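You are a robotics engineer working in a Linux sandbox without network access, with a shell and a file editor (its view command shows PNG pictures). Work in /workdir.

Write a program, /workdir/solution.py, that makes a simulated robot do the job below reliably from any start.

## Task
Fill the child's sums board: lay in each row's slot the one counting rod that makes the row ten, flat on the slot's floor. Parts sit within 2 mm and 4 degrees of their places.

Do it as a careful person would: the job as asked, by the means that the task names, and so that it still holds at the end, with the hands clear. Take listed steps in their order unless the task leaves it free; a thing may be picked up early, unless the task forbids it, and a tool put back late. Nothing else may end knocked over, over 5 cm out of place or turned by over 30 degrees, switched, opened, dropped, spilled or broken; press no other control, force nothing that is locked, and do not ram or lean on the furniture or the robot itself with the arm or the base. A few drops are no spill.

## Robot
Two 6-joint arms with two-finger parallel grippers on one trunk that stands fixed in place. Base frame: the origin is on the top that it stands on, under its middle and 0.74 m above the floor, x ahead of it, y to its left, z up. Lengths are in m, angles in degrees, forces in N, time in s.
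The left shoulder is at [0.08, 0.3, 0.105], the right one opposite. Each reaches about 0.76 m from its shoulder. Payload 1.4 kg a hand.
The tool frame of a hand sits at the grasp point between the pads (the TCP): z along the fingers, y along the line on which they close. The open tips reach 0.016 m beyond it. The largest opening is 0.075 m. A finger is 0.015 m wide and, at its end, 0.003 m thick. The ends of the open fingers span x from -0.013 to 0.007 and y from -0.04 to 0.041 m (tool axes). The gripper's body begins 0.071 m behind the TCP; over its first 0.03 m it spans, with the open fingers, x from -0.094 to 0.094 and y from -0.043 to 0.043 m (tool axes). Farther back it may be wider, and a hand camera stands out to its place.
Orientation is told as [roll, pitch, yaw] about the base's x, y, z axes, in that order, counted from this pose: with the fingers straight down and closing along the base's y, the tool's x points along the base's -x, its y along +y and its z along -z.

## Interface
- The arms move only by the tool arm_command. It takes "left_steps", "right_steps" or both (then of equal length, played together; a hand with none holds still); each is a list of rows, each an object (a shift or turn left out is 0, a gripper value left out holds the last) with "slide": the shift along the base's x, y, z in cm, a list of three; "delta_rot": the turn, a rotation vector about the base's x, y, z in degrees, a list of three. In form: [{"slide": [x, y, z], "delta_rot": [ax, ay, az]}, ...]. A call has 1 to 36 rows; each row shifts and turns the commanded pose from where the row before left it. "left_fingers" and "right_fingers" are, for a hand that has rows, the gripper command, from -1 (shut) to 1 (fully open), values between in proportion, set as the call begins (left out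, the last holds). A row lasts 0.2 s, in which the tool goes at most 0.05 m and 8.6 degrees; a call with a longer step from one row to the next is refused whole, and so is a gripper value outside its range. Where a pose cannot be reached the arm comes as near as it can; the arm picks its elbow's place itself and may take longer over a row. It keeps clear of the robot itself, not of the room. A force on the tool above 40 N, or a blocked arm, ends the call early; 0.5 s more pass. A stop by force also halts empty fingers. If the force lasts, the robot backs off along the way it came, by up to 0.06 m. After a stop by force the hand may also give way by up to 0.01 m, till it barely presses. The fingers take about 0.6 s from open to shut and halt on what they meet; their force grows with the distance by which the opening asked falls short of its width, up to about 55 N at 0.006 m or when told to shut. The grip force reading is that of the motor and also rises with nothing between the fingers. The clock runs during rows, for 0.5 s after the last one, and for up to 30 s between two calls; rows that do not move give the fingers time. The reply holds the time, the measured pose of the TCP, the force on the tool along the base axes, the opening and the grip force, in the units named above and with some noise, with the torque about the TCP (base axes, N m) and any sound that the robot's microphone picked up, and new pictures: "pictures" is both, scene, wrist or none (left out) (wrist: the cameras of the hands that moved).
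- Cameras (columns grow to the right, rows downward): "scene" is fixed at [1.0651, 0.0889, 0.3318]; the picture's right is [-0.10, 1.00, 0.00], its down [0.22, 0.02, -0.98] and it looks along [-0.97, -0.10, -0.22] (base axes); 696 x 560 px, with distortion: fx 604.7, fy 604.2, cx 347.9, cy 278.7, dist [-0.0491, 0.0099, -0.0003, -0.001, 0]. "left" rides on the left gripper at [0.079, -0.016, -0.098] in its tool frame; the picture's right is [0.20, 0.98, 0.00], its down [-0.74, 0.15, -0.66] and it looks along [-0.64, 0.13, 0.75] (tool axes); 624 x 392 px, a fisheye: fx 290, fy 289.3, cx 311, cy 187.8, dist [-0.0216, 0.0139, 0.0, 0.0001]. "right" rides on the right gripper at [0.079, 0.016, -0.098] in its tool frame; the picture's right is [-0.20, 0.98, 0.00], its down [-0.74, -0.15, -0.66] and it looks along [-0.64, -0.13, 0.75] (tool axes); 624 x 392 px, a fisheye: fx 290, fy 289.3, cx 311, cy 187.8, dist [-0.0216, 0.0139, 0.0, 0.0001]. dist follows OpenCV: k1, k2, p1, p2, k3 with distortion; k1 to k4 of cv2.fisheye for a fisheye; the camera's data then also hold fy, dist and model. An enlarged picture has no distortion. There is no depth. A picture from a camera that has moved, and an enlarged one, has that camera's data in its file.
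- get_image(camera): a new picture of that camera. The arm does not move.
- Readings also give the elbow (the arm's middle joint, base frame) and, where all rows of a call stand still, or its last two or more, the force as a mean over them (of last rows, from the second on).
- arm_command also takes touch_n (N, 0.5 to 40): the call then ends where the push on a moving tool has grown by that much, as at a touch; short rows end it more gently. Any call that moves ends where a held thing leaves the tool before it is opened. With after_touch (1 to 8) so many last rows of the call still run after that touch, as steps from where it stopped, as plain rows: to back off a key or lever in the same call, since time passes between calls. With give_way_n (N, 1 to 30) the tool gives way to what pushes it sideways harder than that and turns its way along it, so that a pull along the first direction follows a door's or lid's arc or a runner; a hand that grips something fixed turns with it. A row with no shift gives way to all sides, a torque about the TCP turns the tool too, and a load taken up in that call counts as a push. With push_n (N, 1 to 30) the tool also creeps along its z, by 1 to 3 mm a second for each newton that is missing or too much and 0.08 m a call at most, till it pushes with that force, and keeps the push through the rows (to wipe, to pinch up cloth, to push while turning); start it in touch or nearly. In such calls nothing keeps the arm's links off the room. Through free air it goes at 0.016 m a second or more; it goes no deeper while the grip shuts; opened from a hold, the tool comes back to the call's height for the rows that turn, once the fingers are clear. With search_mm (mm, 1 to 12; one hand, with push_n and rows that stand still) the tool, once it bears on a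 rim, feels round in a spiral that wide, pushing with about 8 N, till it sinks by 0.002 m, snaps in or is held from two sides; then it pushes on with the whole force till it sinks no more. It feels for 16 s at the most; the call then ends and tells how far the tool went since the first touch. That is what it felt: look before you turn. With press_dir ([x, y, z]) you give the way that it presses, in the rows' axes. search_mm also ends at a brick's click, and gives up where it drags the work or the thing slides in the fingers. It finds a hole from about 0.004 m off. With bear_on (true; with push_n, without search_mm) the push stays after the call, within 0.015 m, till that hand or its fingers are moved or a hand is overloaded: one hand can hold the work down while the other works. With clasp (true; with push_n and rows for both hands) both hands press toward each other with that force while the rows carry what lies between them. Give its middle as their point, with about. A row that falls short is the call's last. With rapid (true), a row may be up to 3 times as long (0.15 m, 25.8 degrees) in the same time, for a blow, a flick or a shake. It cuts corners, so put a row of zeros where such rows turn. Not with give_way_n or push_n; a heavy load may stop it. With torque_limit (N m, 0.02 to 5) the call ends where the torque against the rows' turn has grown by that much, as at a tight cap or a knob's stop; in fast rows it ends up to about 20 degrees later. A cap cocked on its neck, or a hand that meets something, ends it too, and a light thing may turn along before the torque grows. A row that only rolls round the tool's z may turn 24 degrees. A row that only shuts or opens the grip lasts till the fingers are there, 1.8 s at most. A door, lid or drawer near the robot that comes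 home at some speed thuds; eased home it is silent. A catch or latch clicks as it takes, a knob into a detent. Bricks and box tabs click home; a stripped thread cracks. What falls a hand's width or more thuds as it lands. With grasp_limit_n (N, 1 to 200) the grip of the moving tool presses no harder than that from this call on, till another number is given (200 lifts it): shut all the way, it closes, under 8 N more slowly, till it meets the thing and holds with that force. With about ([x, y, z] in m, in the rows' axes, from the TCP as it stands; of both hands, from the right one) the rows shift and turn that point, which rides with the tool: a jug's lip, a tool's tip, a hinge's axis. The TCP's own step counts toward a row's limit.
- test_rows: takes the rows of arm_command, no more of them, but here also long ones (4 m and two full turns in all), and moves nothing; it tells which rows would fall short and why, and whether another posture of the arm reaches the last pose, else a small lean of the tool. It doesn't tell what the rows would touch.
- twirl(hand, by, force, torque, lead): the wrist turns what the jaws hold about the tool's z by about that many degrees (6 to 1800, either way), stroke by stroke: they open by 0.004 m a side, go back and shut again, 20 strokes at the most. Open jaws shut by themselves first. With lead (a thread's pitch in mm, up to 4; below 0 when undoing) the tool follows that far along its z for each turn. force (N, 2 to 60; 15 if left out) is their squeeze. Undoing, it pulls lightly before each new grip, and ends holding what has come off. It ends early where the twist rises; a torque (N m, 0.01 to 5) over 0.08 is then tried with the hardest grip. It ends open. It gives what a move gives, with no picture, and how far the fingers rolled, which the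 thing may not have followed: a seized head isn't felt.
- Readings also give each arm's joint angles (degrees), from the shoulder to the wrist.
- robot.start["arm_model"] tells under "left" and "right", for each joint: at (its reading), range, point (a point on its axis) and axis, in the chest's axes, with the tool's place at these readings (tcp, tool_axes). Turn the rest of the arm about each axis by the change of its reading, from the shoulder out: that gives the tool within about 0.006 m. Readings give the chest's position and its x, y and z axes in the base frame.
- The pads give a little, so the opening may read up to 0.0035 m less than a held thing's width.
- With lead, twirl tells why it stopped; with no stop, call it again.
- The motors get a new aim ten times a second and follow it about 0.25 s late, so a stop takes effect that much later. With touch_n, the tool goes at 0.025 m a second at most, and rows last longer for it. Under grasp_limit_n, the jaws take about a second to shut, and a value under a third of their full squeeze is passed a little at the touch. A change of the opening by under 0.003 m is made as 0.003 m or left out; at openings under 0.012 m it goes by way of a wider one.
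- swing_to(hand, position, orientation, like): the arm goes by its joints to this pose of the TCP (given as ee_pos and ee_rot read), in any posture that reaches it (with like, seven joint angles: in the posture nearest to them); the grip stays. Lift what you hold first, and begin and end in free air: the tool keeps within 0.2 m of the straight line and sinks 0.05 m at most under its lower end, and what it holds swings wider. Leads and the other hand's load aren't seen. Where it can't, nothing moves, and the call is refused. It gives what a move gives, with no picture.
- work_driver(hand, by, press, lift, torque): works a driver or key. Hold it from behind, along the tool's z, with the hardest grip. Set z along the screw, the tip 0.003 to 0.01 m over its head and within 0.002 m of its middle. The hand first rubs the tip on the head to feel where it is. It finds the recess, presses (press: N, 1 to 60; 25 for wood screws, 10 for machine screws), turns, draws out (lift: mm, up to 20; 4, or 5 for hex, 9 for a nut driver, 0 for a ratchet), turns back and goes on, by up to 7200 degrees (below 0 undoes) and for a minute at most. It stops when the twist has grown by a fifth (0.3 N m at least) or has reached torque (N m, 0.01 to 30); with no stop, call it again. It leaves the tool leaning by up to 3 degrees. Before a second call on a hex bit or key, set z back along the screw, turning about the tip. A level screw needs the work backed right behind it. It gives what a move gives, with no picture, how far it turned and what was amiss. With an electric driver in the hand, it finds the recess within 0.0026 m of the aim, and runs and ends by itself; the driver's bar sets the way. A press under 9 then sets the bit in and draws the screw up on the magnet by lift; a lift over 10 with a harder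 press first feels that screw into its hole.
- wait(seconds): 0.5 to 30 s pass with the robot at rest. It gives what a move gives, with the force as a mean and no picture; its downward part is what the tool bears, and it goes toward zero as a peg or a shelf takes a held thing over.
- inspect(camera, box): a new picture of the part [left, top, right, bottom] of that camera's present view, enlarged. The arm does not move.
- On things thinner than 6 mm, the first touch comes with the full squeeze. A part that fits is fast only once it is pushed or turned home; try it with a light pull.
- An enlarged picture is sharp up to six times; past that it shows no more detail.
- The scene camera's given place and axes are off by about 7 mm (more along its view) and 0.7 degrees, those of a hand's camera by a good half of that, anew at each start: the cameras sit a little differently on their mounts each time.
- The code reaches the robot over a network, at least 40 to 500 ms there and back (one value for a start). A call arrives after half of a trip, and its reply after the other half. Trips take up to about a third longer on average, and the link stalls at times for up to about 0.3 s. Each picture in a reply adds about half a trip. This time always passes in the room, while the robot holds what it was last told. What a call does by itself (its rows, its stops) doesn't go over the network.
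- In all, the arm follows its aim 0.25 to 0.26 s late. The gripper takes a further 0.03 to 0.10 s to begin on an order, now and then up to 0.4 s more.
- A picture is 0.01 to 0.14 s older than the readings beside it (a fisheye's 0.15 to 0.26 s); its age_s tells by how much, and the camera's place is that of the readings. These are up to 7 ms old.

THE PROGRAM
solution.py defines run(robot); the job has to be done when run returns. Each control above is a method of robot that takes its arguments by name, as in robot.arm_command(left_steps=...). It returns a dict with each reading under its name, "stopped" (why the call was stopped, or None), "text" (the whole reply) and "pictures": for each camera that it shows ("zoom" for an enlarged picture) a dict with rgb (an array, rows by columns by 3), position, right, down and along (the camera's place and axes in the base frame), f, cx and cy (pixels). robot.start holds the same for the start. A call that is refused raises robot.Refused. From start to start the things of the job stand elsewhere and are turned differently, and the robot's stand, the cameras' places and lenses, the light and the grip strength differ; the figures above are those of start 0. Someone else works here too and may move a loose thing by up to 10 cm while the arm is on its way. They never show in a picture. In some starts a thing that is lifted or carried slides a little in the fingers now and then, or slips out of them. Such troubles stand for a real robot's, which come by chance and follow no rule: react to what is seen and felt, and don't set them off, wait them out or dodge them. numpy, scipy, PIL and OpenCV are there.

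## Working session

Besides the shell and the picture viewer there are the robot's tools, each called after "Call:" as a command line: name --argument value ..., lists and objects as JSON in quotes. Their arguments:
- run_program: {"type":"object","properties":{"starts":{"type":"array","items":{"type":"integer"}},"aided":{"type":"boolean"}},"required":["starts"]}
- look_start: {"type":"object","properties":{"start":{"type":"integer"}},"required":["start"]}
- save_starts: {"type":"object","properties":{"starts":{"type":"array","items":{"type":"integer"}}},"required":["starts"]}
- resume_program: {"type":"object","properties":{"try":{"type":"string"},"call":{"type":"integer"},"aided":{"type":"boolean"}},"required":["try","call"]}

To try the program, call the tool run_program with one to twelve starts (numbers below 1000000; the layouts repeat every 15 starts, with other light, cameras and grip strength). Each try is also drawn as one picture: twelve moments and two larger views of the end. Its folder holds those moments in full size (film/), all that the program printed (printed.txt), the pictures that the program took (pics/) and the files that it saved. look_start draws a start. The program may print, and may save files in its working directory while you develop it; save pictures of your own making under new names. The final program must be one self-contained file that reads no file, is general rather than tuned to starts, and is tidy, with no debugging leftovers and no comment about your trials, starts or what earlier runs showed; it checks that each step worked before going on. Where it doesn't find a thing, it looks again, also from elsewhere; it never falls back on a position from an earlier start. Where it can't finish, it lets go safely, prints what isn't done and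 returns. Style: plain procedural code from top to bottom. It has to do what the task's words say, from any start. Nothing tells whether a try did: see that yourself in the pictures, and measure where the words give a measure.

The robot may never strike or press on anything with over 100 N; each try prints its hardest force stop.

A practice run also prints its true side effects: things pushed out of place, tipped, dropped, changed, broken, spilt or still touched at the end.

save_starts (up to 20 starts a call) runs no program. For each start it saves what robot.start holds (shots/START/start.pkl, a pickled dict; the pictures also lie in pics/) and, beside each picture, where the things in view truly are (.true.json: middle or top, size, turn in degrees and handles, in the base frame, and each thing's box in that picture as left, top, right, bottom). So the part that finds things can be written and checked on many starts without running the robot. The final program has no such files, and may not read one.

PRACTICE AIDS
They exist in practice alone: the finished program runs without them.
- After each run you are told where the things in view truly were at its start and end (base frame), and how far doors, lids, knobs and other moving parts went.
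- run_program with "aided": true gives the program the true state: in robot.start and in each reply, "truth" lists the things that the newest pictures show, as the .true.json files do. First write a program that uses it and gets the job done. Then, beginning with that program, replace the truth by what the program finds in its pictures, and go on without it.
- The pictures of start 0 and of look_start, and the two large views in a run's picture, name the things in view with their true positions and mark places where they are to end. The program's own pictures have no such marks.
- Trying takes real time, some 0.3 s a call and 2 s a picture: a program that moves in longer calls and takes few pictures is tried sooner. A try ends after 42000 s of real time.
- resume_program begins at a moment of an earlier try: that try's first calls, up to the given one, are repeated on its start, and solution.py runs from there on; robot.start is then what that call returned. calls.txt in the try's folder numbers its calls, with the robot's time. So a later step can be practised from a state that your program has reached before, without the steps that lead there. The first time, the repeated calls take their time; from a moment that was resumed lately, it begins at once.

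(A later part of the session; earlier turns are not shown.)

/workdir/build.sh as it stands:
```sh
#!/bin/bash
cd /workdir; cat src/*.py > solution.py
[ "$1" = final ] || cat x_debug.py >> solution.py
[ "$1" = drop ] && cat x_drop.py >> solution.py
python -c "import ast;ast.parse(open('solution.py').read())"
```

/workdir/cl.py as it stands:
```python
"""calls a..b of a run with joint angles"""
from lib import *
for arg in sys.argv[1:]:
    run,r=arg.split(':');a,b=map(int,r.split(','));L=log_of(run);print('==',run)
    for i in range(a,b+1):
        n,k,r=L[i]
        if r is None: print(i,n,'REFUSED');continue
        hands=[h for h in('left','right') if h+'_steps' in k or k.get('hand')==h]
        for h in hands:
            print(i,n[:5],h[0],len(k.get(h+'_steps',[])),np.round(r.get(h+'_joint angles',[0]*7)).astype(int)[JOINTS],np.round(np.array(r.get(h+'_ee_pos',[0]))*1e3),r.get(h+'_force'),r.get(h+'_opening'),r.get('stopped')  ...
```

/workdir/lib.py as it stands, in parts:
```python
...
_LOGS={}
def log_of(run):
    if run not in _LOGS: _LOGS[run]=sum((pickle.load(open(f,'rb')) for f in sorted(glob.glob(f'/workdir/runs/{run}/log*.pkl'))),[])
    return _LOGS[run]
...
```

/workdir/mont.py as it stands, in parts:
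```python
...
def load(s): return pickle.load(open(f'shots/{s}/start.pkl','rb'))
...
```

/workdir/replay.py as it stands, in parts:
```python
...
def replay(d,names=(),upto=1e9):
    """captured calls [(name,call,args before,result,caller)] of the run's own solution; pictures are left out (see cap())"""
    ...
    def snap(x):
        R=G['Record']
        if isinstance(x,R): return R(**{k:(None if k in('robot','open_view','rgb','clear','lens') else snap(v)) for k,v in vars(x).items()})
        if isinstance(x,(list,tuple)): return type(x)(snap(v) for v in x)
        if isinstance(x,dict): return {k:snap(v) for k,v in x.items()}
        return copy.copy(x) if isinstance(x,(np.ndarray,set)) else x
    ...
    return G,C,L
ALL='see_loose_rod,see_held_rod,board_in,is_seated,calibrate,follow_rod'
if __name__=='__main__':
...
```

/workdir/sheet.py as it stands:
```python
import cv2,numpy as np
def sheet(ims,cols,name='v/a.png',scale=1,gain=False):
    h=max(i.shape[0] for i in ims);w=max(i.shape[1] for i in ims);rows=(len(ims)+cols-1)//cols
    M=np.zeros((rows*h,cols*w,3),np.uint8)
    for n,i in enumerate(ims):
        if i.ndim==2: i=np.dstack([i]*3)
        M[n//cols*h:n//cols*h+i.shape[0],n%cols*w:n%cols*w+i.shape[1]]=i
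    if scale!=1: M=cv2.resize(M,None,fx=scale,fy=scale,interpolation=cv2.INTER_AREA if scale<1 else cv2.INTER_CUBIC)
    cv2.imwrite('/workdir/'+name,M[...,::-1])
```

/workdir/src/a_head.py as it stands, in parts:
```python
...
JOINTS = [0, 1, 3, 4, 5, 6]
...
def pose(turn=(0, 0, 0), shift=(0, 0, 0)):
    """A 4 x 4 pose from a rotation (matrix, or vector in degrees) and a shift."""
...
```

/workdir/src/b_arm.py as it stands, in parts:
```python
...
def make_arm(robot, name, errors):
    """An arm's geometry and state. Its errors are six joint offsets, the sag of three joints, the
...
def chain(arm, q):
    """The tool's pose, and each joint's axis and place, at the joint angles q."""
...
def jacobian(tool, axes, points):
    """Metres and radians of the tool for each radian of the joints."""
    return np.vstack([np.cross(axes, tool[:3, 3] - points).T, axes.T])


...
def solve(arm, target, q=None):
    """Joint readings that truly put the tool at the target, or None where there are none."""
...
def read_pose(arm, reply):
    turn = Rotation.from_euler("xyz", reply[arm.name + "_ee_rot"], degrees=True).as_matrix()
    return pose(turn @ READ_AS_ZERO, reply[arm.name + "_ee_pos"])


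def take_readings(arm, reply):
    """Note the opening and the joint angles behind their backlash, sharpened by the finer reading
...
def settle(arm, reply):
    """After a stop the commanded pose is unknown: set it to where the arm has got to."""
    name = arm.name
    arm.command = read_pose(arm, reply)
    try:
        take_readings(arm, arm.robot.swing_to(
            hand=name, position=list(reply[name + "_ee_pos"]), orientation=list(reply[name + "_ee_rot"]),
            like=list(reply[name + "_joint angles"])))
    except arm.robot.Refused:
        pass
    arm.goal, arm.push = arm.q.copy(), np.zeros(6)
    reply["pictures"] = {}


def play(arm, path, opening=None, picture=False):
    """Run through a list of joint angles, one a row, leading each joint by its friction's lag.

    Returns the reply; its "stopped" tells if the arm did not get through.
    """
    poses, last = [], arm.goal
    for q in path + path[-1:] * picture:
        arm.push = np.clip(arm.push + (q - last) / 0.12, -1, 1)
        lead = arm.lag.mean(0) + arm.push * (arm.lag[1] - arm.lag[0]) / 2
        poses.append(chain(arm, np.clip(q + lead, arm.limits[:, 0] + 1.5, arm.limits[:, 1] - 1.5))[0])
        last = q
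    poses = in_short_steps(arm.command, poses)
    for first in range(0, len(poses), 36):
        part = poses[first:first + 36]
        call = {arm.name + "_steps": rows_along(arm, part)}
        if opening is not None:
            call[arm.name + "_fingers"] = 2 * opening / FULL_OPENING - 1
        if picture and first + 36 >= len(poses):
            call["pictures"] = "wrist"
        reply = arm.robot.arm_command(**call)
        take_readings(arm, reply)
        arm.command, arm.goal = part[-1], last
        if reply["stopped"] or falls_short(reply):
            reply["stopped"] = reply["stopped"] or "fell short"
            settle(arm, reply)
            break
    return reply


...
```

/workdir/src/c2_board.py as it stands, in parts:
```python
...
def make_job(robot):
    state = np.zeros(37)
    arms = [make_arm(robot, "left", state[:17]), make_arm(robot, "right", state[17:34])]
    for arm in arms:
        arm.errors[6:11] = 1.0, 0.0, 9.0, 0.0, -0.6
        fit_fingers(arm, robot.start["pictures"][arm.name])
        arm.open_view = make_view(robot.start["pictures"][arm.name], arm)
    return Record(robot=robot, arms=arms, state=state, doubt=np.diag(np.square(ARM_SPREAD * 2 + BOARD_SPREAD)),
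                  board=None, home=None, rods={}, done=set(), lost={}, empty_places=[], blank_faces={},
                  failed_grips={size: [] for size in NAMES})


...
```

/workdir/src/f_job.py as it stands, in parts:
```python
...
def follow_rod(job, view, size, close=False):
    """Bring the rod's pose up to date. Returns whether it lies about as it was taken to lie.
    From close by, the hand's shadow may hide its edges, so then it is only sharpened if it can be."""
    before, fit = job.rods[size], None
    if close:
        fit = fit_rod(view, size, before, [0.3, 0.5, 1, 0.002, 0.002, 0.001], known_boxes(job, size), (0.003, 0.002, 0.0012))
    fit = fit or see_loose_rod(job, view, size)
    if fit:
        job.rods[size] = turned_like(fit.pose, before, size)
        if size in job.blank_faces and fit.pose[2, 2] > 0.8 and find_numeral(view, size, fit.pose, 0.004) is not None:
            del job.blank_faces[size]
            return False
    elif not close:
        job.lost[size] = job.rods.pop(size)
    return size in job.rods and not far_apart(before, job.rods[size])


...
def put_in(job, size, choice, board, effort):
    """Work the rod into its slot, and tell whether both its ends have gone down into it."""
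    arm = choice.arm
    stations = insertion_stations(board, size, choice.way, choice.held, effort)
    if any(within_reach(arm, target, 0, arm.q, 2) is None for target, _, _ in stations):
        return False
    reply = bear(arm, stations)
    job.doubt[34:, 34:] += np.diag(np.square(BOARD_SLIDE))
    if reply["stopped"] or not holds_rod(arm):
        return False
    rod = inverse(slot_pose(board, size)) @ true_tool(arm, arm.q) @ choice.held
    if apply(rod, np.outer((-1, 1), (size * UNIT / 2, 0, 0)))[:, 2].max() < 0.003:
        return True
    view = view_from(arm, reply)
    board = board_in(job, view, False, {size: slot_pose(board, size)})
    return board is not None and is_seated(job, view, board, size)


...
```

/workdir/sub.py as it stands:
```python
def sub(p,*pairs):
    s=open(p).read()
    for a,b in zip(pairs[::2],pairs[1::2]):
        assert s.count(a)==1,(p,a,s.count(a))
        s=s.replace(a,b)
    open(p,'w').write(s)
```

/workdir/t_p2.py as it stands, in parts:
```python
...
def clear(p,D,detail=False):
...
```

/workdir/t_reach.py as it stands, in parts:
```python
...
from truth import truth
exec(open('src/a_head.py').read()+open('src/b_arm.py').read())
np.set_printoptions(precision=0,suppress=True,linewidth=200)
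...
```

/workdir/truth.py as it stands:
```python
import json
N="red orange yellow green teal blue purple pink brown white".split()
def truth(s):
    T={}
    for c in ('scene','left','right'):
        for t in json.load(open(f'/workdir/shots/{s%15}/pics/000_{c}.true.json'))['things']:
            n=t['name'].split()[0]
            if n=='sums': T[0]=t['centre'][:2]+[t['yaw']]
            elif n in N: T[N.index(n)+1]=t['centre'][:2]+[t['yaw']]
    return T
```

```bash
cd /workdir && cat t_lag3.py | head -40; cat > t_off.py <<'E'
"""is there a constant offset between the believed and the real commanded pose?"""
from lib import *
import re,lib
D={}
for run in sys.argv[1:]:
  for d in sorted(glob.glob(f'runs/{run}')):
    L=log_of(d[5:]);st=dict(L[0][2]);st['pictures']={k:dict(p) for k,p in st['pictures'].items()}
    for h in('left','right'):
        arm=make_arm(Record(start=st),h,np.zeros(17));cmd=arm.command.copy();qc=arm.q.copy();rows=[];qr=qc.copy();sync=0
        for i,(n,k,r) in enumerate(L):
            if r is None: continue
            if n=='swing_to' and k['hand']==h:
                cmd=read_pose(arm,{h+'_ee_rot':k['orientation'],h+'_ee_pos':k['position']});qc=solve(arm,cmd,np.array(k['like'])[JOINTS]);sync+=1
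            if n!='arm_command' or h+'_steps' not in k: continue
            path=[qc]
            for row in k[h+'_steps']:
                cmd=pose(pose(row['delta_rot'])[:3,:3]@cmd[:3,:3],cmd[:3,3]+np.array(row['slide'])/100)
                q=solve(arm,cmd,path[-1]);path.append(path[-1] if q is None else q)
            qc=path[-1];q=np.array(r[h+'_joint angles'])[JOINTS]
            rows.append(dict(i=i,path=np.array(path),q0=qr,q=q,J=np.radians(jacobian(*chain(arm,q))),op=r[h+'_opening'],z=r[h+'_ee_pos'][2],sync=sync,bad=bool(r['stopped'] or 'short' in r['text']),pic=bool(r['pictures'])));qr=q
        D[d[5:],h]=(st[h+'_ee_pos'],st[h+'_ee_rot'],st[h+'_joint angles'],rows)
    lib._LOGS.clear()
pickle.dump(D,open('off.pkl','wb'))
E
OMP_NUM_THREADS=1 python t_off.py '020*' '018*' '017*'; cat > t_off2.py <<'E'
from lib import *
D=pickle.load(open('off.pkl','rb'))
for key,(p,rot,ja,rows) in D.items():
    A=[];b=[]
    for r in rows:
        if r['bad'] or r['z']<.052 or r['sync']: continue
        Ji=np.linalg.inv(r['J'])
        for j in range(6):
            P=r['path'][:,j];s=np.sign(r['q'][j]-r['q0'][j])
            if abs(r['q'][j]-r['q0'][j])>1 and (s*P).max()-s*P[-1]<.02:
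                A.append(np.r_[Ji[j,:3]*1e-3,np.radians(Ji[j,3:]),np.eye(6)[j]*s,np.eye(6)[j]]);b.append(P[-1]-r['q'][j])
    if len(b)<80: continue
    A=np.array(A);b=np.array(b)
    def fit(c):
        x=np.linalg.solve(A[:,c].T@A[:,c]+.01*np.eye(len(c)),A[:,c].T@b);return x,np.std(b-A[:,c]@x)
    x1,s1=fit(list(range(12)));x2,s2=fit(list(range(6,18)));x3,s3=fit(list(range(18)));_,s0=fit(list(range(6,12)))
    print(key[0][-2:],key[1][0],len(b),np.array(p)*1e3,rot,'sd none %.2f cart %.2f joint %.2f both %.2f'%(s0,s1,s2,s3),'off',x3[:6].round(1),'w',x3[6:12].round(1),'b',x3[12:].round(1))
E
python t_off2.py
```

```text
import pickle,numpy as np
np.set_printoptions(precision=2,suppress=True,linewidth=200)
R=[r for r in pickle.load(open('lag.pkl','rb')) if r['pic'] and not r['stop'] and r['z']<.1 and len(r['Q'])<14]
for j in (0,1,2,3):
    D=[]
    for r in R:
        d=r['Q'][-1,j]-r['Q'][0,j];m=r['q1'][j]-r['q0'][j];s=np.sign(d)
        steps=np.diff(r['Q'][:,j])*s
        if m*s>.15 and steps.min()>-.02: D.append((hash((r['run'],r['h']))%1000,s,(r['Q'][-1,j]-r['q1'][j])*s,abs(m),r['rad'],r['q1'][2],steps[-3],steps.max(),len(steps)))
    D=np.array(D);res=D[:,2].copy();mu=[]
    for k in np.unique(D[:,0]):
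        for s in(-1,1):
            m=(D[:,0]==k)&(D[:,1]==s)
            if m.sum(): res[m]-=D[m,2].mean()
        if (D[:,0]==k).sum()>20: mu.append(D[D[:,0]==k,2].mean())
    print('J',j,'n',len(D),'mean -/+',D[D[:,1]<0,2].mean().round(2),D[D[:,1]>0,2].mean().round(2),'per-arm',np.sort(mu),'sd',res.std().round(2))
    for nm,c,ed in(('elbow',5,(0,15,20,25,30,35,40,50,60,80,100,180)),):
        print('   ',nm,' | '.join('%.2f-%.2f n%d %.2f±%.2f'%(a,b,m.sum(),res[m].mean(),res[m].std()) for a,b in zip(ed,ed[1:]) if (m:=(D[:,c]>=a)&(D[:,c]<b)).sum()>3))
42 l 191 [397.6 294.5 114.9] [-0.6, 0.6, 0.2] sd none 0.36 cart 0.31 joint 0.34 both 0.29 off [ 2.4  1.1  0.4  0.1 -0.3 -0. ] w [0.3 0.5 0.6 0.6 0.5 0.4] b [ 0.1 -0.2  0.1  0.  -0.3  0.2]
42 r 132 [ 397.9 -294.7  120.3] [0.6, 1.5, 0.0] sd none 0.24 cart 0.23 joint 0.24 both 0.22 off [ 0.9  0.1  1.2  0.2 -0.3  0. ] w [0.1 0.5 0.5 0.5 0.5 0.3] b [ 0.1  0.   0.2 -0.  -0.1 -0. ]
43 l 283 [189.8 631.  112.3] [0.9, 0.0, 0.5] sd none 0.33 cart 0.27 joint 0.29 both 0.26 off [ 0.8 -0.2 -1.1 -0.1  0.1 -0.1] w [0.3 0.7 0.5 0.6 0.3 0.5] b [-0.1  0.  -0.1 -0.1  0.1 -0. ]
44 l 175 [397.7 295.1 115.9] [-0.5, 0.4, 0.2] sd none 0.35 cart 0.33 joint 0.35 both 0.32 off [ 1.7 -0.1  0.1 -0.1 -0.3  0.2] w [0.2 0.6 0.5 0.6 0.3 0.2] b [ 0.  -0.  -0.1  0.2 -0.1 -0.2]
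44 r 162 [ 398.1 -294.9  120.4] [0.5, 1.2, -0.1] sd none 0.32 cart 0.29 joint 0.31 both 0.28 off [ 1.7 -0.3  0.4  0.1 -0.3 -0.3] w [0.4 0.7 0.7 0.6 0.4 0.4] b [ 0.  -0.2  0.3  0.  -0.1 -0.2]
45 r 273 [ 394.  -294.5  125.4] [0.6, 2.1, -0.1] sd none 0.66 cart 0.43 joint 0.52 both 0.41 off [-2.2 -0.6  2.4  0.1 -0.5 -0.3] w [0.2 0.6 0.4 0.5 0.2 0.4] b [ 0.2  0.1 -0.3  0.3 -0.4  0.2]
46 l 255 [188.6 630.4 113. ] [0.8, 0.3, 0.3] sd none 0.32 cart 0.26 joint 0.30 both 0.26 off [-0.2 -0.8  1.3 -0.1 -0.3  0.1] w [0.2 0.8 0.5 0.6 0.4 0.3] b [-0.1  0.1 -0.2  0.1  0.1 -0.1]
47 l 248 [191.1 630.2 112.3] [0.8, -0.5, 0.3] sd none 0.38 cart 0.33 joint 0.36 both 0.32 off [-1.1 -0.6 -1.1 -0.   0.  -0.2] w [0.2 0.6 0.5 0.5 0.5 0.4] b [ 0.   0.  -0.5  0.2  0.1  0.1]
48 l 165 [398.7 294.9 115.3] [-0.6, 0.3, 0.1] sd none 0.39 cart 0.31 joint 0.31 both 0.28 off [ 1.6 -0.1 -0.8 -0.2 -0.3 -0. ] w [0.2 0.8 0.6 0.7 0.5 0.4] b [ 0.  -0.1 -0.5  0.7 -0.   0.1]
49 l 270 [190.  631.7 117.3] [1.0, -0.1, 0.4] sd none 0.46 cart 0.31 joint 0.37 both 0.29 off [ 1.   2.1 -0.6  0.  -0.2 -0.1] w [0.1 0.7 0.6 0.6 0.3 0.5] b [ 0.1  0.2 -0.6  0.3  0.   0.2]
50 l 211 [398.8 294.2 120.4] [-0.7, 0.3, 0.0] sd none 0.46 cart 0.39 joint 0.36 both 0.35 off [ 0.8 -0.2  0.2 -0.  -0.1  0.2] w [0.3 0.6 0.6 0.5 0.5 0.4] b [ 0.2  0.2 -0.4  0.5 -0.  -0.2]
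50 r 110 [ 398.2 -294.1  120.7] [0.6, 1.3, -0.1] sd none 0.36 cart 0.32 joint 0.35 both 0.28 off [ 1.2 -1.3 -0.4  0.   0.1  0.2] w [-0.   0.6  0.3  0.4  0.5  0.2] b [ 0.6 -0.1 -0.1  0.1  0.2  0.6]
51 l 170 [396.7 294.8 115.5] [-0.5, 0.8, 0.0] sd none 0.30 cart 0.27 joint 0.29 both 0.26 off [ 1.2  0.8  1.   0.  -0.2 -0.1] w [0.3 0.6 0.6 0.4 0.5 0.3] b [ 0.1  0.   0.   0.1 -0.1  0.2]
51 r 145 [ 398.5 -294.6  120.5] [0.7, 1.0, 0.0] sd none 0.32 cart 0.26 joint 0.29 both 0.25 off [ 0.9 -0.5  0.9  0.  -0.5  0. ] w [0.2 0.6 0.5 0.6 0.5 0.4] b [-0.1  0.1 -0.1  0.1 -0.5 -0.3]
28 l 80 [189.7 631.1 112.3] [0.9, 0.0, 0.5] sd none 0.29 cart 0.27 joint 0.27 both 0.25 off [ 2.2 -0.   1.2 -0.  -0.4  0.4] w [0.3 0.7 0.5 0.6 0.4 0.4] b [-0.1 -0.1  0.1  0.2 -0.  -0.4]
29 r 108 [ 398.1 -294.6  120.5] [0.5, 1.2, -0.1] sd none 0.35 cart 0.30 joint 0.32 both 0.29 off [ 1.5 -0.4  1.4 -0.  -0.2 -0.2] w [0.2 0.6 0.5 0.5 0.3 0.4] b [ 0.1 -0.   0.1 -0.   0.1  0. ]
25 r 95 [ 400.3 -295.   119.4] [0.6, 0.8, 0.0] sd none 0.43 cart 0.35 joint 0.37 both 0.30 off [ 1.6 -1.9  2.7 -0.2 -0.8 -0.3] w [0.2 0.5 0.4 0.6 0.1 0.4] b [ 0.3 -0.1  0.3  0.2 -0.6  0.1]
26 l 93 [395.8 294.1 116.2] [-0.7, 1.0, 0.1] sd none 0.40 cart 0.38 joint 0.38 both 0.36 off [ 0.5  0.1 -1.1 -0.1  0.1 -0.3] w [0.1 0.5 0.6 0.5 0.3 0.5] b [ 0.3  0.1 -0.5  0.2  0.3  0.4]
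26 r 104 [ 400.3 -294.8  121.4] [0.5, 0.4, 0.0] sd none 0.29 cart 0.26 joint 0.28 both 0.25 off [ 2.  -0.1  1.3  0.2 -0.2  0.3] w [0.3 0.5 0.4 0.5 0.6 0.2] b [ 0.2 -0.2  0.4 -0.  -0.1  0.3]
28 l 81 [189.7 631.1 112.3] [0.9, 0.0, 0.5] sd none 0.26 cart 0.22 joint 0.24 both 0.19 off [ 2.2  0.4  2.6  0.1 -0.6 -0.2] w [0.3 0.6 0.5 0.6 0.5 0.3] b [-0.1 -0.1  0.5 -0.1  0.1  0.2]
28 r 111 [ 398.  -294.6  120.5] [0.6, 1.2, -0.2] sd none 0.21 cart 0.17 joint 0.18 both 0.16 off [ 0.4 -0.7  1.8 -0.1 -0.3  0.7] w [0.  0.4 0.3 0.2 0.6 0.1] b [ 0.3 -0.1  0.3 -0.   0.4  0.8]
```

```bash
cd /workdir && cat > t_off3.py <<'E'
from lib import *
D=pickle.load(open('off.pkl','rb'))
p,rot,ja,rows=D[sys.argv[1],sys.argv[2]]
print(ja)
for r in rows:
    if r['z']<.052: continue
    s=np.sign(r['q']-r['q0'])*(np.abs(r['q']-r['q0'])>.3)
    print(r['i'],'B' if r['bad'] else '',r['q'].round().astype(int),' '.join('%s%5.1f'%(' ^v'[int(a)],b) for a,b in zip(s,r['path'][-1]-r['q'])),(r['J']@(r['path'][-1]-r['q']-s*np.array([.3,.65,.55,.55,.45,.4])))[:3].round(4)*1e3)
E
python t_off3.py 020_start45 right | head -70
```

```text
[0.5, 26.0, 0.0, 72.9, 83.3, 89.4, 0.7]
1  [ -1 -15  54  86  90  -1] v  0.3 v -0.6 v -0.2 ^  0.3 ^  0.4 v -0.1 [ 1.4  2.6 -1.1]
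6  [ 1 -9 95 84 90  0] ^  0.0 ^  0.1 ^  0.5 v -0.2   -0.1 ^  0.2 [-2.2 -0.8  2.1]
7  [ 30 -11  96  86  89  -1] ^  0.5 v -0.3 ^ -0.2 ^  0.3 v  0.3 v  0.5 [3.6 1.3 1.9]
8  [61 -9 95 84 90  1] ^  0.0 ^  0.4 v -0.7 v -0.4 ^  0.4 ^ -0.1 [ 0.7 -1.1  1.5]
9  [  0 -16  54  86  90   0] v -0.2 v -0.5 v  0.2 ^ -0.0   -0.4 v -0.7 [ 3.2  1.2 -2.5]
12  [ 45  -9  95  84  90 -80] ^  0.2 ^  0.1 ^  0.4 v -0.2 v -0.1 v -0.8 [-0.3 -2.2  3. ]
13  [ 45  -9  95  84  90 -80]    0.2    0.1    0.4   -0.2   -0.1   -0.8 [-0.5  1.3 -2.2]
14  [ 45  -9  96  84  90 -80]    0.2    0.1    0.1    0.0   -0.1 v -0.4 [-0.9  1.  -1. ]
16  [ 12   1 117  64  91 -85] v -0.4 ^  0.5 ^  0.5 v -0.5 ^  0.2 v -0.4 [0.  0.1 0.6]
21  [ 13   0 117  66  91 -85]   -0.1 v -0.6 v -0.8 ^  0.5   -0.4   -0.5 [1.5 1.2 0.5]
22  [ 47  35  70  63  99 -43] ^  0.3 ^ -0.0 v  0.6 v -0.7 ^  0.6 ^  0.5 [-2.1 -3.2 -0. ]
25  [ 47  35  76  58  99 -43] ^  0.4   -0.9 v -0.4   -0.4    0.0    0.3 [0.7 2.1 5.7]
29  [ 42  45  56  79  90 -47]   -0.2 v -1.2 ^  0.2 ^  0.2    0.7   -0.2 [ 4.7 -0.2  5.9]
30  [ 42  41  55  80  90 -47] v -0.0 v -1.1 v -0.7 ^  0.5    0.7    0.1 [0.6 0.7 4. ]
31  [ -1 -16  55  85  90   0] v -0.0 v -0.5 v -0.5 ^  0.6 v -0.1 ^  0.4 [ 0.8  0.1 -1.2]
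72  [ 43 -11 128  66  91 -43] ^  1.0 ^ -1.2 ^  0.9 v  0.4 ^ -0.2 v  0.7 [-6.7  0.2  4.1]
77  [ 42 -12 129  65  91 -43] v  0.4 v -1.3 v -0.9 ^  1.5   -0.6 v  0.6 [-4.3  2.1  3.5]
78  [ 60  33  74  64 102 -30] ^  0.6 ^ -0.2 v  0.2 v -0.3 ^  0.3 ^  1.2 [-4.9 -1.5  2.1]
83  [ 54  45  55  82  90 -35] v  0.2 ^ -1.1 v  0.4 ^  0.5 ^  0.1 v  0.3 [-5.5  0.8  8.5]
84  [ 53  38  60  78  91 -35] v  0.5 v -1.8 ^  1.1 v -0.5 ^  0.2    0.9 [-7.   2.6  5.1]
85  [  0 -16  55  85  90   0] v -0.3 v -0.8 v -1.0 ^  1.0 v -0.5 ^  0.6 [-2.4  0.2  1.4]
88  [48 41 58 81 89 50] ^  0.7 ^ -0.5 ^  1.5 v -0.8 v  0.1 ^  1.1 [-2.8 -0.2  3.8]
89  [ -1 -16  55  84  91   0] v -0.0 v -0.8 v -1.1 ^  1.2 ^ -0.2 v -0.1 [-3.   3.2  1.3]
97  [ -1 -16  55  85  91  -1]    0.1 v -0.5   -0.8    0.9    0.0    0.1 [-2.4  0.3  0.6]
99  [ 55  42  59  80  90 -35] ^  0.8 ^ -0.2 ^  1.0 v -0.6 v -0.5 v  0.4 [-4.   1.1  4.4]
100  [ -1 -16  55  85  90   0] v -0.0 v -0.7 v -0.9 ^  0.9   -0.2 ^  0.8 [-1.4  2.1  0.8]
105  [ 54  38  64  78  91 -36] ^  0.8 ^ -0.6 ^  1.4 v -0.8 ^ -0.1 v  0.5 [-5.6  1.8  4.4]
106  [ 54  41  64  77  90 -35] ^  0.6 ^ -0.0 ^  0.9 v -0.8 v -0.8 ^  1.3 [-2.9  1.8  3. ]
109  [ 54  39  63  78  90 -34] v  0.5 v -2.4 v  0.5 ^  0.3    0.3    0.9 [-5.8  1.1  7.4]
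110  [ 59  30  79  63 102 -30] ^  0.8 v -1.7 ^  0.7 v -0.0 ^  0.5 ^  1.2 [-4.   0.1  6.2]
115  [ 53  42  60  80  90 -36] v  0.2   -2.1 v  0.6 ^  0.1    0.6 v  0.2 [-2.4  0.1 10. ]
116  [ 53  39  58  82  91 -36] v  0.2 v -2.3 v  0.7 ^  0.1 ^  0.3 v  0.3 [-5.2  0.7  6.4]
117  [ -1 -16  55  85  89   0] v -0.0 v -0.4 v -0.5 ^  0.5 v -0.1 ^  0.9 [ 1.5  0.5 -1. ]
133  [ 64 -21 135  68  91 -40] ^  1.5 v -0.9 ^  0.2 v  0.2 ^ -0.5 v  1.1 [-6.3  1.7  1.8]
138  [ 63 -20 134  67  90 -40] v  1.0 v -1.3 v -1.0 ^  1.4   -0.8 v  1.1 [-6.1  2.1  3.3]
139  [ 68  32  75  64 102 -21] ^  0.9 ^ -0.2 v -0.1 v -0.3 ^  0.5 ^  1.1 [-5.3 -0.3  3.6]
140  [ 68  32  80  60 103 -22]    0.9 ^ -0.0 ^  1.2 v -0.8    0.4 v  0.2 [-5.5  1.1  1.7]
141  [ 69  32  80  59 102 -21]    0.7   -0.1 ^  0.6 v -0.3   -0.5 ^  1.2 [-7.   1.8 -0.5]
145  [ 62  41  61  78  89 -28] v  0.3 v -1.7 v -0.3 ^  0.5    0.8 v  0.5 [-2.3  0.7  6.4]
146  [ 61  38  59  81  89 -29] v  0.4 v -1.7 v  0.1 ^  0.2 ^  0.3 v  0.5 [-5.8  2.2  3.9]
148  [ 17  16  99  66  91 -99] v  0.0 v -2.0 ^  1.4 v -0.0 ^ -0.2 v  0.0 [-6.4  1.8  3.5]
152  [ 17  17  99  66  90 -99] v  0.2 v -2.0 v -0.0 ^  1.0   -0.7 v  0.4 [-5.   3.5  5. ]
153  [ 72  31  76  65 103 -17] ^  0.9 ^ -0.2 v -0.0 v  0.1 ^  0.7 ^  1.4 [-5.6 -2.7  3.4]
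154  [ 73  31  82  60 103 -17]    0.8 ^ -0.0 ^  0.7 v -0.1 ^  0.3    1.1 [-7.   0.8  3.6]
155  [ 73  31  81  60 103 -18]    0.8   -0.1   -0.5    0.0 v -0.5 v  0.5 [-5.1  4.9  2.8]
159  [ 66  40  64  78  89 -24] v  0.3 v -1.7 v -0.3 ^  0.5    0.7 v  0.6 [-2.7  1.   6.5]
160  [ 65  36  63  80  90 -25] v  0.4 v -1.6 v -0.8 ^  0.9 ^  0.3 v  0.6 [-5.5  2.1  7.2]
161  [ -1 -16  57  84  90   0] v  0.3 v -0.4 v -2.0 ^  1.9 ^  0.1 ^  0.9 [-3.7  3.7  2.4]
164  [60 35 66 81 89 61] ^  1.2 ^  0.0 ^  0.3 v  0.2 v  0.1 ^  1.7 [-5.5  0.9  4.9]
165  [ 69  27  78  76  90 -81] ^  0.9 v -0.8 ^ -0.4 v  0.5 ^  0.1 v  0.6 [-5.3  1.5  4.9]
166  [  71   26   81   75   91 -109] ^  1.0 v -0.7 ^ -0.9 v  0.9   -0.1 v  0.4 [-4.5  1.4  6.7]
167  [ 13  -7  60  83  89 -22] v  0.4 v -1.7 v  0.0 ^  0.8 v  0.0 ^  1.3 [-6.2  1.5  1.1]
168  [ -1 -16  56  84  89   0] v  0.2 v -0.6 v -1.4 ^  1.5 v  0.3 ^  1.0 [-3.1  0.1  1.4]
186  [ -1 -16  56  84  89   1]    0.2   -0.6   -1.3    1.4    0.2    0.7 [-8.4  0.6  4.6]
188  [89 39 62 73 94 30] ^  0.8 ^  1.1 ^ -0.8 v  0.3 ^  0.4 ^  1.3 [-4.8  2.   2.8]
189  [89 39 62 73 94 30]    0.9    1.0   -0.8    0.3    0.4    1.3 [-6.7  2.  -3.6]
190  [89 39 68 68 94 30]    1.0    0.4 ^  0.0 v -0.0    0.5    1.7 [-6.8  0.5 -0.5]
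194  [88 39 61 74 94 30] v  0.5 v -0.4 v -1.3 ^  0.8    0.4 v  0.4 [-5.6  2.   1.4]
195  [ 63  32  72  70  70 -24] v  0.4 v -1.9 ^  1.4 v -1.0 v -0.8 v  0.5 [-6.6  1.1  5.1]
196  [ 64  33  78  64  70 -22] ^  0.9 ^  0.1 ^  1.0 v -0.8 v -0.5 ^  1.6 [-5.1  0.9  2.2]
200  [ 69  30  77  66  87 -20] v  0.5 v -1.6 v -0.7 ^  0.7 v -0.6 v  0.6 [-6.   2.8  6.6]
201  [ 68  30  71  73  87 -21] v  0.5 v -1.0 v -0.8 ^  0.7   -0.6 v  0.8 [-7.3  3.1  3.4]
202  [  0 -16  55  85  91   1] v -0.3 v -0.8 v -0.8 ^  1.2 ^ -0.4 ^  0.7 [-3.1  2.6 -0.2]
218  [ 34  13 103  64  83 -71] ^  0.8 ^ -0.6 ^  1.1 v -0.0 v -0.7 v  0.4 [-5.7  0.3  4.2]
222  [ 34  13 102  65  83 -68] v  0.1 v -2.1 v  0.2 ^  0.6    0.0    0.2 [-3.7  0.1  4.7]
223  [ 72  23  89  52  69 -13] ^  0.9 ^ -0.0 v -0.1 v -1.0 v -0.5 ^  1.5 [-5.   1.1  2.7]
230  [ 77  31  76  66  88 -11] v  0.6 v -1.7 v -0.1 ^  0.2 v -0.4 v  0.7 [-6.9  1.1  4.7]
231  [ 76  30  70  73  87 -12] v  0.4 v -1.0 v -0.6 ^  0.5 v -0.4 v  0.9 [-5.5  1.5  2.2]
232  [  0 -16  56  84  91   1] v -0.6 v -0.9 v -1.0 ^  1.4 ^ -0.7 ^  0.4 [-4.5  1.9  1. ]
```

```bash
cd /workdir && cat > t_off4.py <<'E'
from lib import *
L=log_of('020_start45')
for i in (31,70,71,72):
    print(i,L[i][0],{k:(v if 'steps' not in k else len(v)) for k,v in L[i][1].items()});print(L[i][2]['text'][:700]);print()
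for i in range(31,73):
    r=L[i][2]
    if 't' in r: print(i,L[i][0][:5],r['right_ee_pos'],r['right_joint angles'],r['stopped']) if i in(31,32,40,50,51,52,53,54,60,69) else 0
D=pickle.load(open('off.pkl','rb'))
print([r for r in D['020_start45','right'][3] if r['i']==72][0]['path'].round(1)[::3])
E
python t_off4.py
```

```text
31 arm_command {'right_steps': 28}
t: 130.5
left_ee_pos: [0.2913, 0.3042, 0.4199]
left_ee_rot: [0.9, -57.2, 0.1]
left_force: [0.3, -0.4, -2.7]
left_ft_torque: [-0.05, 0.04, 0.02]
left_opening: 0.075
left_grasp_force: 0.2
left_joint angles: [-0.6, -16.2, 0.0, 55.0, 84.0, 90.5, -0.3]
left_elbow: [0.0062, 0.299, 0.359]
right_ee_pos: [0.2914, -0.3008, 0.4159]
right_ee_rot: [0.9, -55.8, -1.2]
right_force: [0.4, 1.2, -1.1]
right_ft_torque: [-0.04, -0.04, -0.01]
right_opening: 0.0319
right_grasp_force: 0.1
right_joint angles: [-0.6, -15.6, 0.0, 54.7, 85.0, 89.6, 0.3]
right_elbow: [0.0089, -0.299, 0.359]
right joints allow a turn about the tool's z of: [130.0, -130.0]
chest position: [-0.0, 0.0001, 0.1049]
chest axes: [[1.0, 0.0, 0.0

70 arm_command {'left_steps': 28}
t: 249.5
left_ee_pos: [0.2887, 0.3043, 0.4161]
left_ee_rot: [0.3, -55.8, 0.8]
left_force: [-0.5, -2.3, -3.8]
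left_ft_torque: [0.02, -0.11, 0.03]
left_opening: 0.0319
left_grasp_force: 0.1
left_joint angles: [-0.9, -15.8, 0.0, 54.6, 85.4, 90.3, 0.0]
left_elbow: [0.008, 0.2991, 0.3589]
right_ee_pos: [0.2916, -0.3008, 0.4159]
right_ee_rot: [0.8, -55.8, -1.1]
right_force: [0.0, 0.1, 0.3]
right_ft_torque: [-0.02, -0.01, -0.01]
right_opening: 0.0319
right_grasp_force: 0.0
right_joint angles: [-0.6, -15.5, 0.0, 54.7, 85.0, 89.6, 0.3]
right_elbow: [0.0089, -0.299, 0.359]
left joints allow a turn about the tool's z of: [130.0, -130.0]
chest position: [-0.0, 0.0001, 0.1049]
chest axes: [[1.0, 0.0, 0.0

71 test_rows {'right_steps': 24}
every row is in reach

72 arm_command {'right_steps': 29, 'right_fingers': np.float64(-0.1466666666666666), 'pictures': 'wrist'}
t: 256.8
left_ee_pos: [0.2887, 0.3044, 0.4161]
left_ee_rot: [0.3, -55.8, 0.9]
left_force: [-0.6, -0.7, -1.6]
left_ft_torque: [0.03, -0.03, 0.04]
left_opening: 0.0319
left_grasp_force: 0.1
left_joint angles: [-0.8, -15.8, 0.0, 54.6, 85.4, 90.4, 0.0]
left_elbow: [0.008, 0.2991, 0.3589]
right_ee_pos: [0.2069, -0.2096, 0.0664]
right_ee_rot: [1.4, 3.0, 85.5]
right_force: [1.6, -0.1, 1.6]
right_ft_torque: [-0.05, 0.04, 0.0]
right_opening: 0.0319
right_grasp_force: 0.1
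right_joint angles: [42.6, -11.0, 0.0, 128.5, 65.5, 91.1, -42.9]
right_elbow: [0.0379, -0.3201, 0.3641]
right joints allow a turn about the tool's z of: [180.0, -70.0]
chest position: [-0.0, 0.0001, 0.1049]
chest axes: [[1.0, 0.0, 0.

31 arm_c [0.2914, -0.3008, 0.4159] [-0.6, -15.6, 0.0, 54.7, 85.0, 89.6, 0.3] None
32 arm_c [0.2914, -0.3009, 0.4159] [-0.6, -15.6, 0.0, 54.7, 85.0, 89.6, 0.3] None
40 arm_c [0.2914, -0.3009, 0.4159] [-0.6, -15.6, 0.0, 54.7, 85.0, 89.6, 0.3] None
50 arm_c [0.2914, -0.3009, 0.4159] [-0.6, -15.6, 0.0, 54.7, 85.0, 89.6, 0.3] None
51 arm_c [0.2914, -0.3009, 0.4159] [-0.6, -15.6, 0.0, 54.7, 85.0, 89.6, 0.3] stopped in row 7 (left hand): the held thing left the tool; the commanded pose is now the measured one
52 swing [0.2916, -0.3008, 0.4159] [-0.6, -15.5, 0.0, 54.7, 85.0, 89.6, 0.3] None
54 arm_c [0.2916, -0.3008, 0.4159] [-0.6, -15.5, 0.0, 54.7, 85.0, 89.6, 0.3] None
60 arm_c [0.2916, -0.3008, 0.4159] [-0.6, -15.5, 0.0, 54.7, 85.0, 89.6, 0.3] None
69 arm_c [0.2916, -0.3008, 0.4159] [-0.6, -15.5, 0.0, 54.7, 85.0, 89.6, 0.3] None
[[ -0.6 -16.1  54.2  85.6  89.5   0.7]
 [  1.5 -16.   57.4  83.8  89.3  -1.6]
 [  5.  -14.5  63.4  82.3  89.5  -5. ]
 [ 10.4 -14.2  72.7  80.   90.  -10.2]
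 [ 17.1 -13.8  84.1  77.2  90.5 -16.7]
 [ 24.4 -13.4  96.5  74.1  90.6 -23.7]
 [ 31.3 -13.  108.4  71.1  90.7 -30.4]
 [ 37.3 -12.6 118.6  68.6  90.8 -36.1]
 [ 41.5 -12.4 125.7  66.8  90.8 -40.2]
 [ 43.5 -12.3 129.2  66.   90.9 -42.1]]
```

```bash
cd /workdir && cp -r src src_bak_020 && cat > t_fr.py <<'E'
import sys,numpy as np
import replay as R
np.set_printoptions(precision=1,suppress=True,linewidth=200)
run,r=sys.argv[1].split(':');a,b=map(int,r.split(','))
G,C,L=R.replay(run,['see_loose_rod'],b+1)
for n,c,args,res,by in C:
    if not a<=c<=b or by!='follow_rod': continue
    job,view,size=args[:3];S=G['inverse'](G['slot_pose'](job.board,size));before=job.rods[size]
    f=lambda m:G['_mm'](G['turned_like'](S@m,np.eye(4),size))
    print(c,size,'before',f(before),'now',res and f(res.pose),res and (round(res.share,2),res.marks))
E
OMP_NUM_THREADS=1 python t_fr.py 020_start45:90,175; python cl.py 020_start48:92,106
```

```text
93 7 before [ 0.   0.  -0.  -0.  -0.2  0. ] now [19.   0.   0.  -1.  -0.1  2.4] (np.float64(0.99), np.int64(3))
95 7 before [19.   0.   0.  -1.1 -0.3  2.4] now [ 0.6  0.3 -0.2 -1.5 -1.5 -0.2] (np.float64(0.98), np.int64(3))
99 7 before [ 0.6  0.3 -0.2 -1.6 -1.5 -0.2] now [19.1 -0.  -0.3 -0.1 -0.6  2.5] (np.float64(0.97), np.int64(3))
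102 7 before [19.1 -0.  -0.3 -0.1 -0.7  2.5] now [ 0.5  0.6 -0.1 -1.8 -2.5 -0.1] (np.float64(0.97), np.int64(3))
105 7 before [ 0.5  0.6 -0.1 -1.9 -2.5 -0.1] now [ 0.1 -0.3 -0.   1.1 -2.8  0.1] (np.float64(0.96), np.int64(3))
119 6 before [  0.1  -0.1  -3.3 165.8   9.3  -9.8] now [  0.   -0.1  -3.1 166.5  11.3  -8.3] (np.float64(0.99), np.int64(3))
133 5 before [   0.     0.    14.2 -243.7  107.5   -9.4] now [  -0.     0.1   14.1 -242.5  108.1   -9.4] (np.float64(0.97), np.int64(3))
148 4 before [   0.    -0.2   27.2 -300.  -182.3  -10.5] now [  -0.     0.    26.8 -298.  -178.7  -10.1] (np.float64(1.0), np.int64(3))
171 4 before [ 0.   0.  -0.   0.1 -0.   0. ] now [19.8 -0.4  0.4 -0.8 -0.8  2. ] (np.float64(1.0), np.int64(3))
173 4 before [19.8 -0.4  0.4 -1.  -0.9  2. ] now [19.6 -0.6  0.2  0.2  0.4  2.1] (np.float64(0.97), np.int64(3))
== 020_start48
92 arm_c l 25 [120 -18 133  67  95 -52] [ 25. 144.  72.] [0.1, 0.0, -0.5] 0.0319  
93 arm_c l 6 [121 -14 136  60  94 -50] [ 17. 139.  47.] [0.2, -0.3, 1.2] 0.0319  
94 arm_c l 8 [119 -12 140  55  94 -52] [ 22. 138.  25.] [-1.2, -0.2, 1.2] 0.0319  
95 arm_c l 3 [120 -12 140  54  94 -52] [ 22. 138.  25.] [-1.2, -1.7, 1.8] 0.0169  
96 arm_c l 8 [119 -16 131  66  94 -52] [ 22. 136.  72.] [-0.3, 0.3, -1.7] 0.0169  
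97 arm_c l 20 [111 -13 129  67  94 -57] [ 43. 124.  73.] [0.7, 3.1, -2.3] 0.0169  ["left hand out of reach, approached as far as the arm can: row 4 (row 4: the arm would meet the robot's body; short by 0.006 m and 1.0 degrees)"]
98 swing l 0 [111 -13 129  67  94 -56] [ 43. 124.  73.] [0.0, -0.2, 0.7] 0.0169  
99 arm_c l 4 [111 -14 122  75  94 -57] [ 44. 125. 106.] [0.1, 0.4, -1.8] 0.0169  
100 arm_c l 18 [107 -13 122  76  94 -58] [ 56. 123. 104.] [0.1, 1.1, -1.3] 0.0169  ["left hand out of reach, approached as far as the arm can: row 3 (row 3: the arm would meet the robot's body; short by 0.007 m and 1.0 degrees)"]
101 swing l 0 [107 -13 122  75  94 -58] [ 56. 123. 104.] [-0.5, 0.5, -0.5] 0.0169  
102 arm_c l 4 [107 -14 115  83  94 -59] [ 57. 124. 136.] [0.5, 1.6, -2.8] 0.0169  
103 arm_c l 18 [  28    8  110   74   94 -102] [317. 228.  74.] [-2.9, 0.6, -0.8] 0.0169  
104 arm_c l 10 [  28    9  114   69   94 -101] [312. 228.  48.] [0.0, 0.9, 0.8] 0.0169  
105 arm_c l 4 [  28    9  114   69   94 -101] [315. 224.  49.] [-1.9, 1.8, -0.8] 0.0169  
106 arm_c l 36 [  29    1  126   53   97 -100] [320. 228.  34.] [-1.2, 0.2, 7.0] 0.0169  
```

```bash
cd /workdir && python - <<'E'
from sub import sub
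sub('src/b_arm.py','''    """After a stop the commanded pose is unknown: set it to where the arm has got to."""
    name = arm.name
    arm.command = read_pose(arm, reply)
    try:
        take_readings(arm, arm.robot.swing_to(
            hand=name, position=list(reply[name + "_ee_pos"]), orientation=list(reply[name + "_ee_rot"]),
            like=list(reply[name + "_joint angles"])))
    except arm.robot.Refused:
        pass
    arm.goal, arm.push = arm.q.copy(), np.zeros(6)
    reply["pictures"] = {}
''','''    """After a stop of either arm the commanded pose is unknown: set it to where the arm has got to."""
    name = arm.name
    arm.command = read_pose(arm, reply)
    try:
        take_readings(arm, arm.robot.swing_to(
            hand=name, position=list(reply[name + "_ee_pos"]), orientation=list(reply[name + "_ee_rot"]),
            like=list(reply[name + "_joint angles"])))
    except arm.robot.Refused:
        pass
    arm.goal, arm.push = arm.q.copy(), np.zeros(6)
''','''            reply["stopped"] = reply["stopped"] or "fell short"
            settle(arm, reply)
''','''            reply["stopped"], reply["pictures"] = reply["stopped"] or "fell short", {}
            for each in arm.pair:
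                settle(each, reply)
''')
sub('src/c2_board.py','''    for arm in arms:
        arm.errors[6:11]''','''    for arm in arms:
        arm.pair = arms
        arm.errors[6:11]''')
sub('replay.py',"('robot','open_view'","('robot','pair','open_view'")
E
./build.sh
```

```text
(no output)
```

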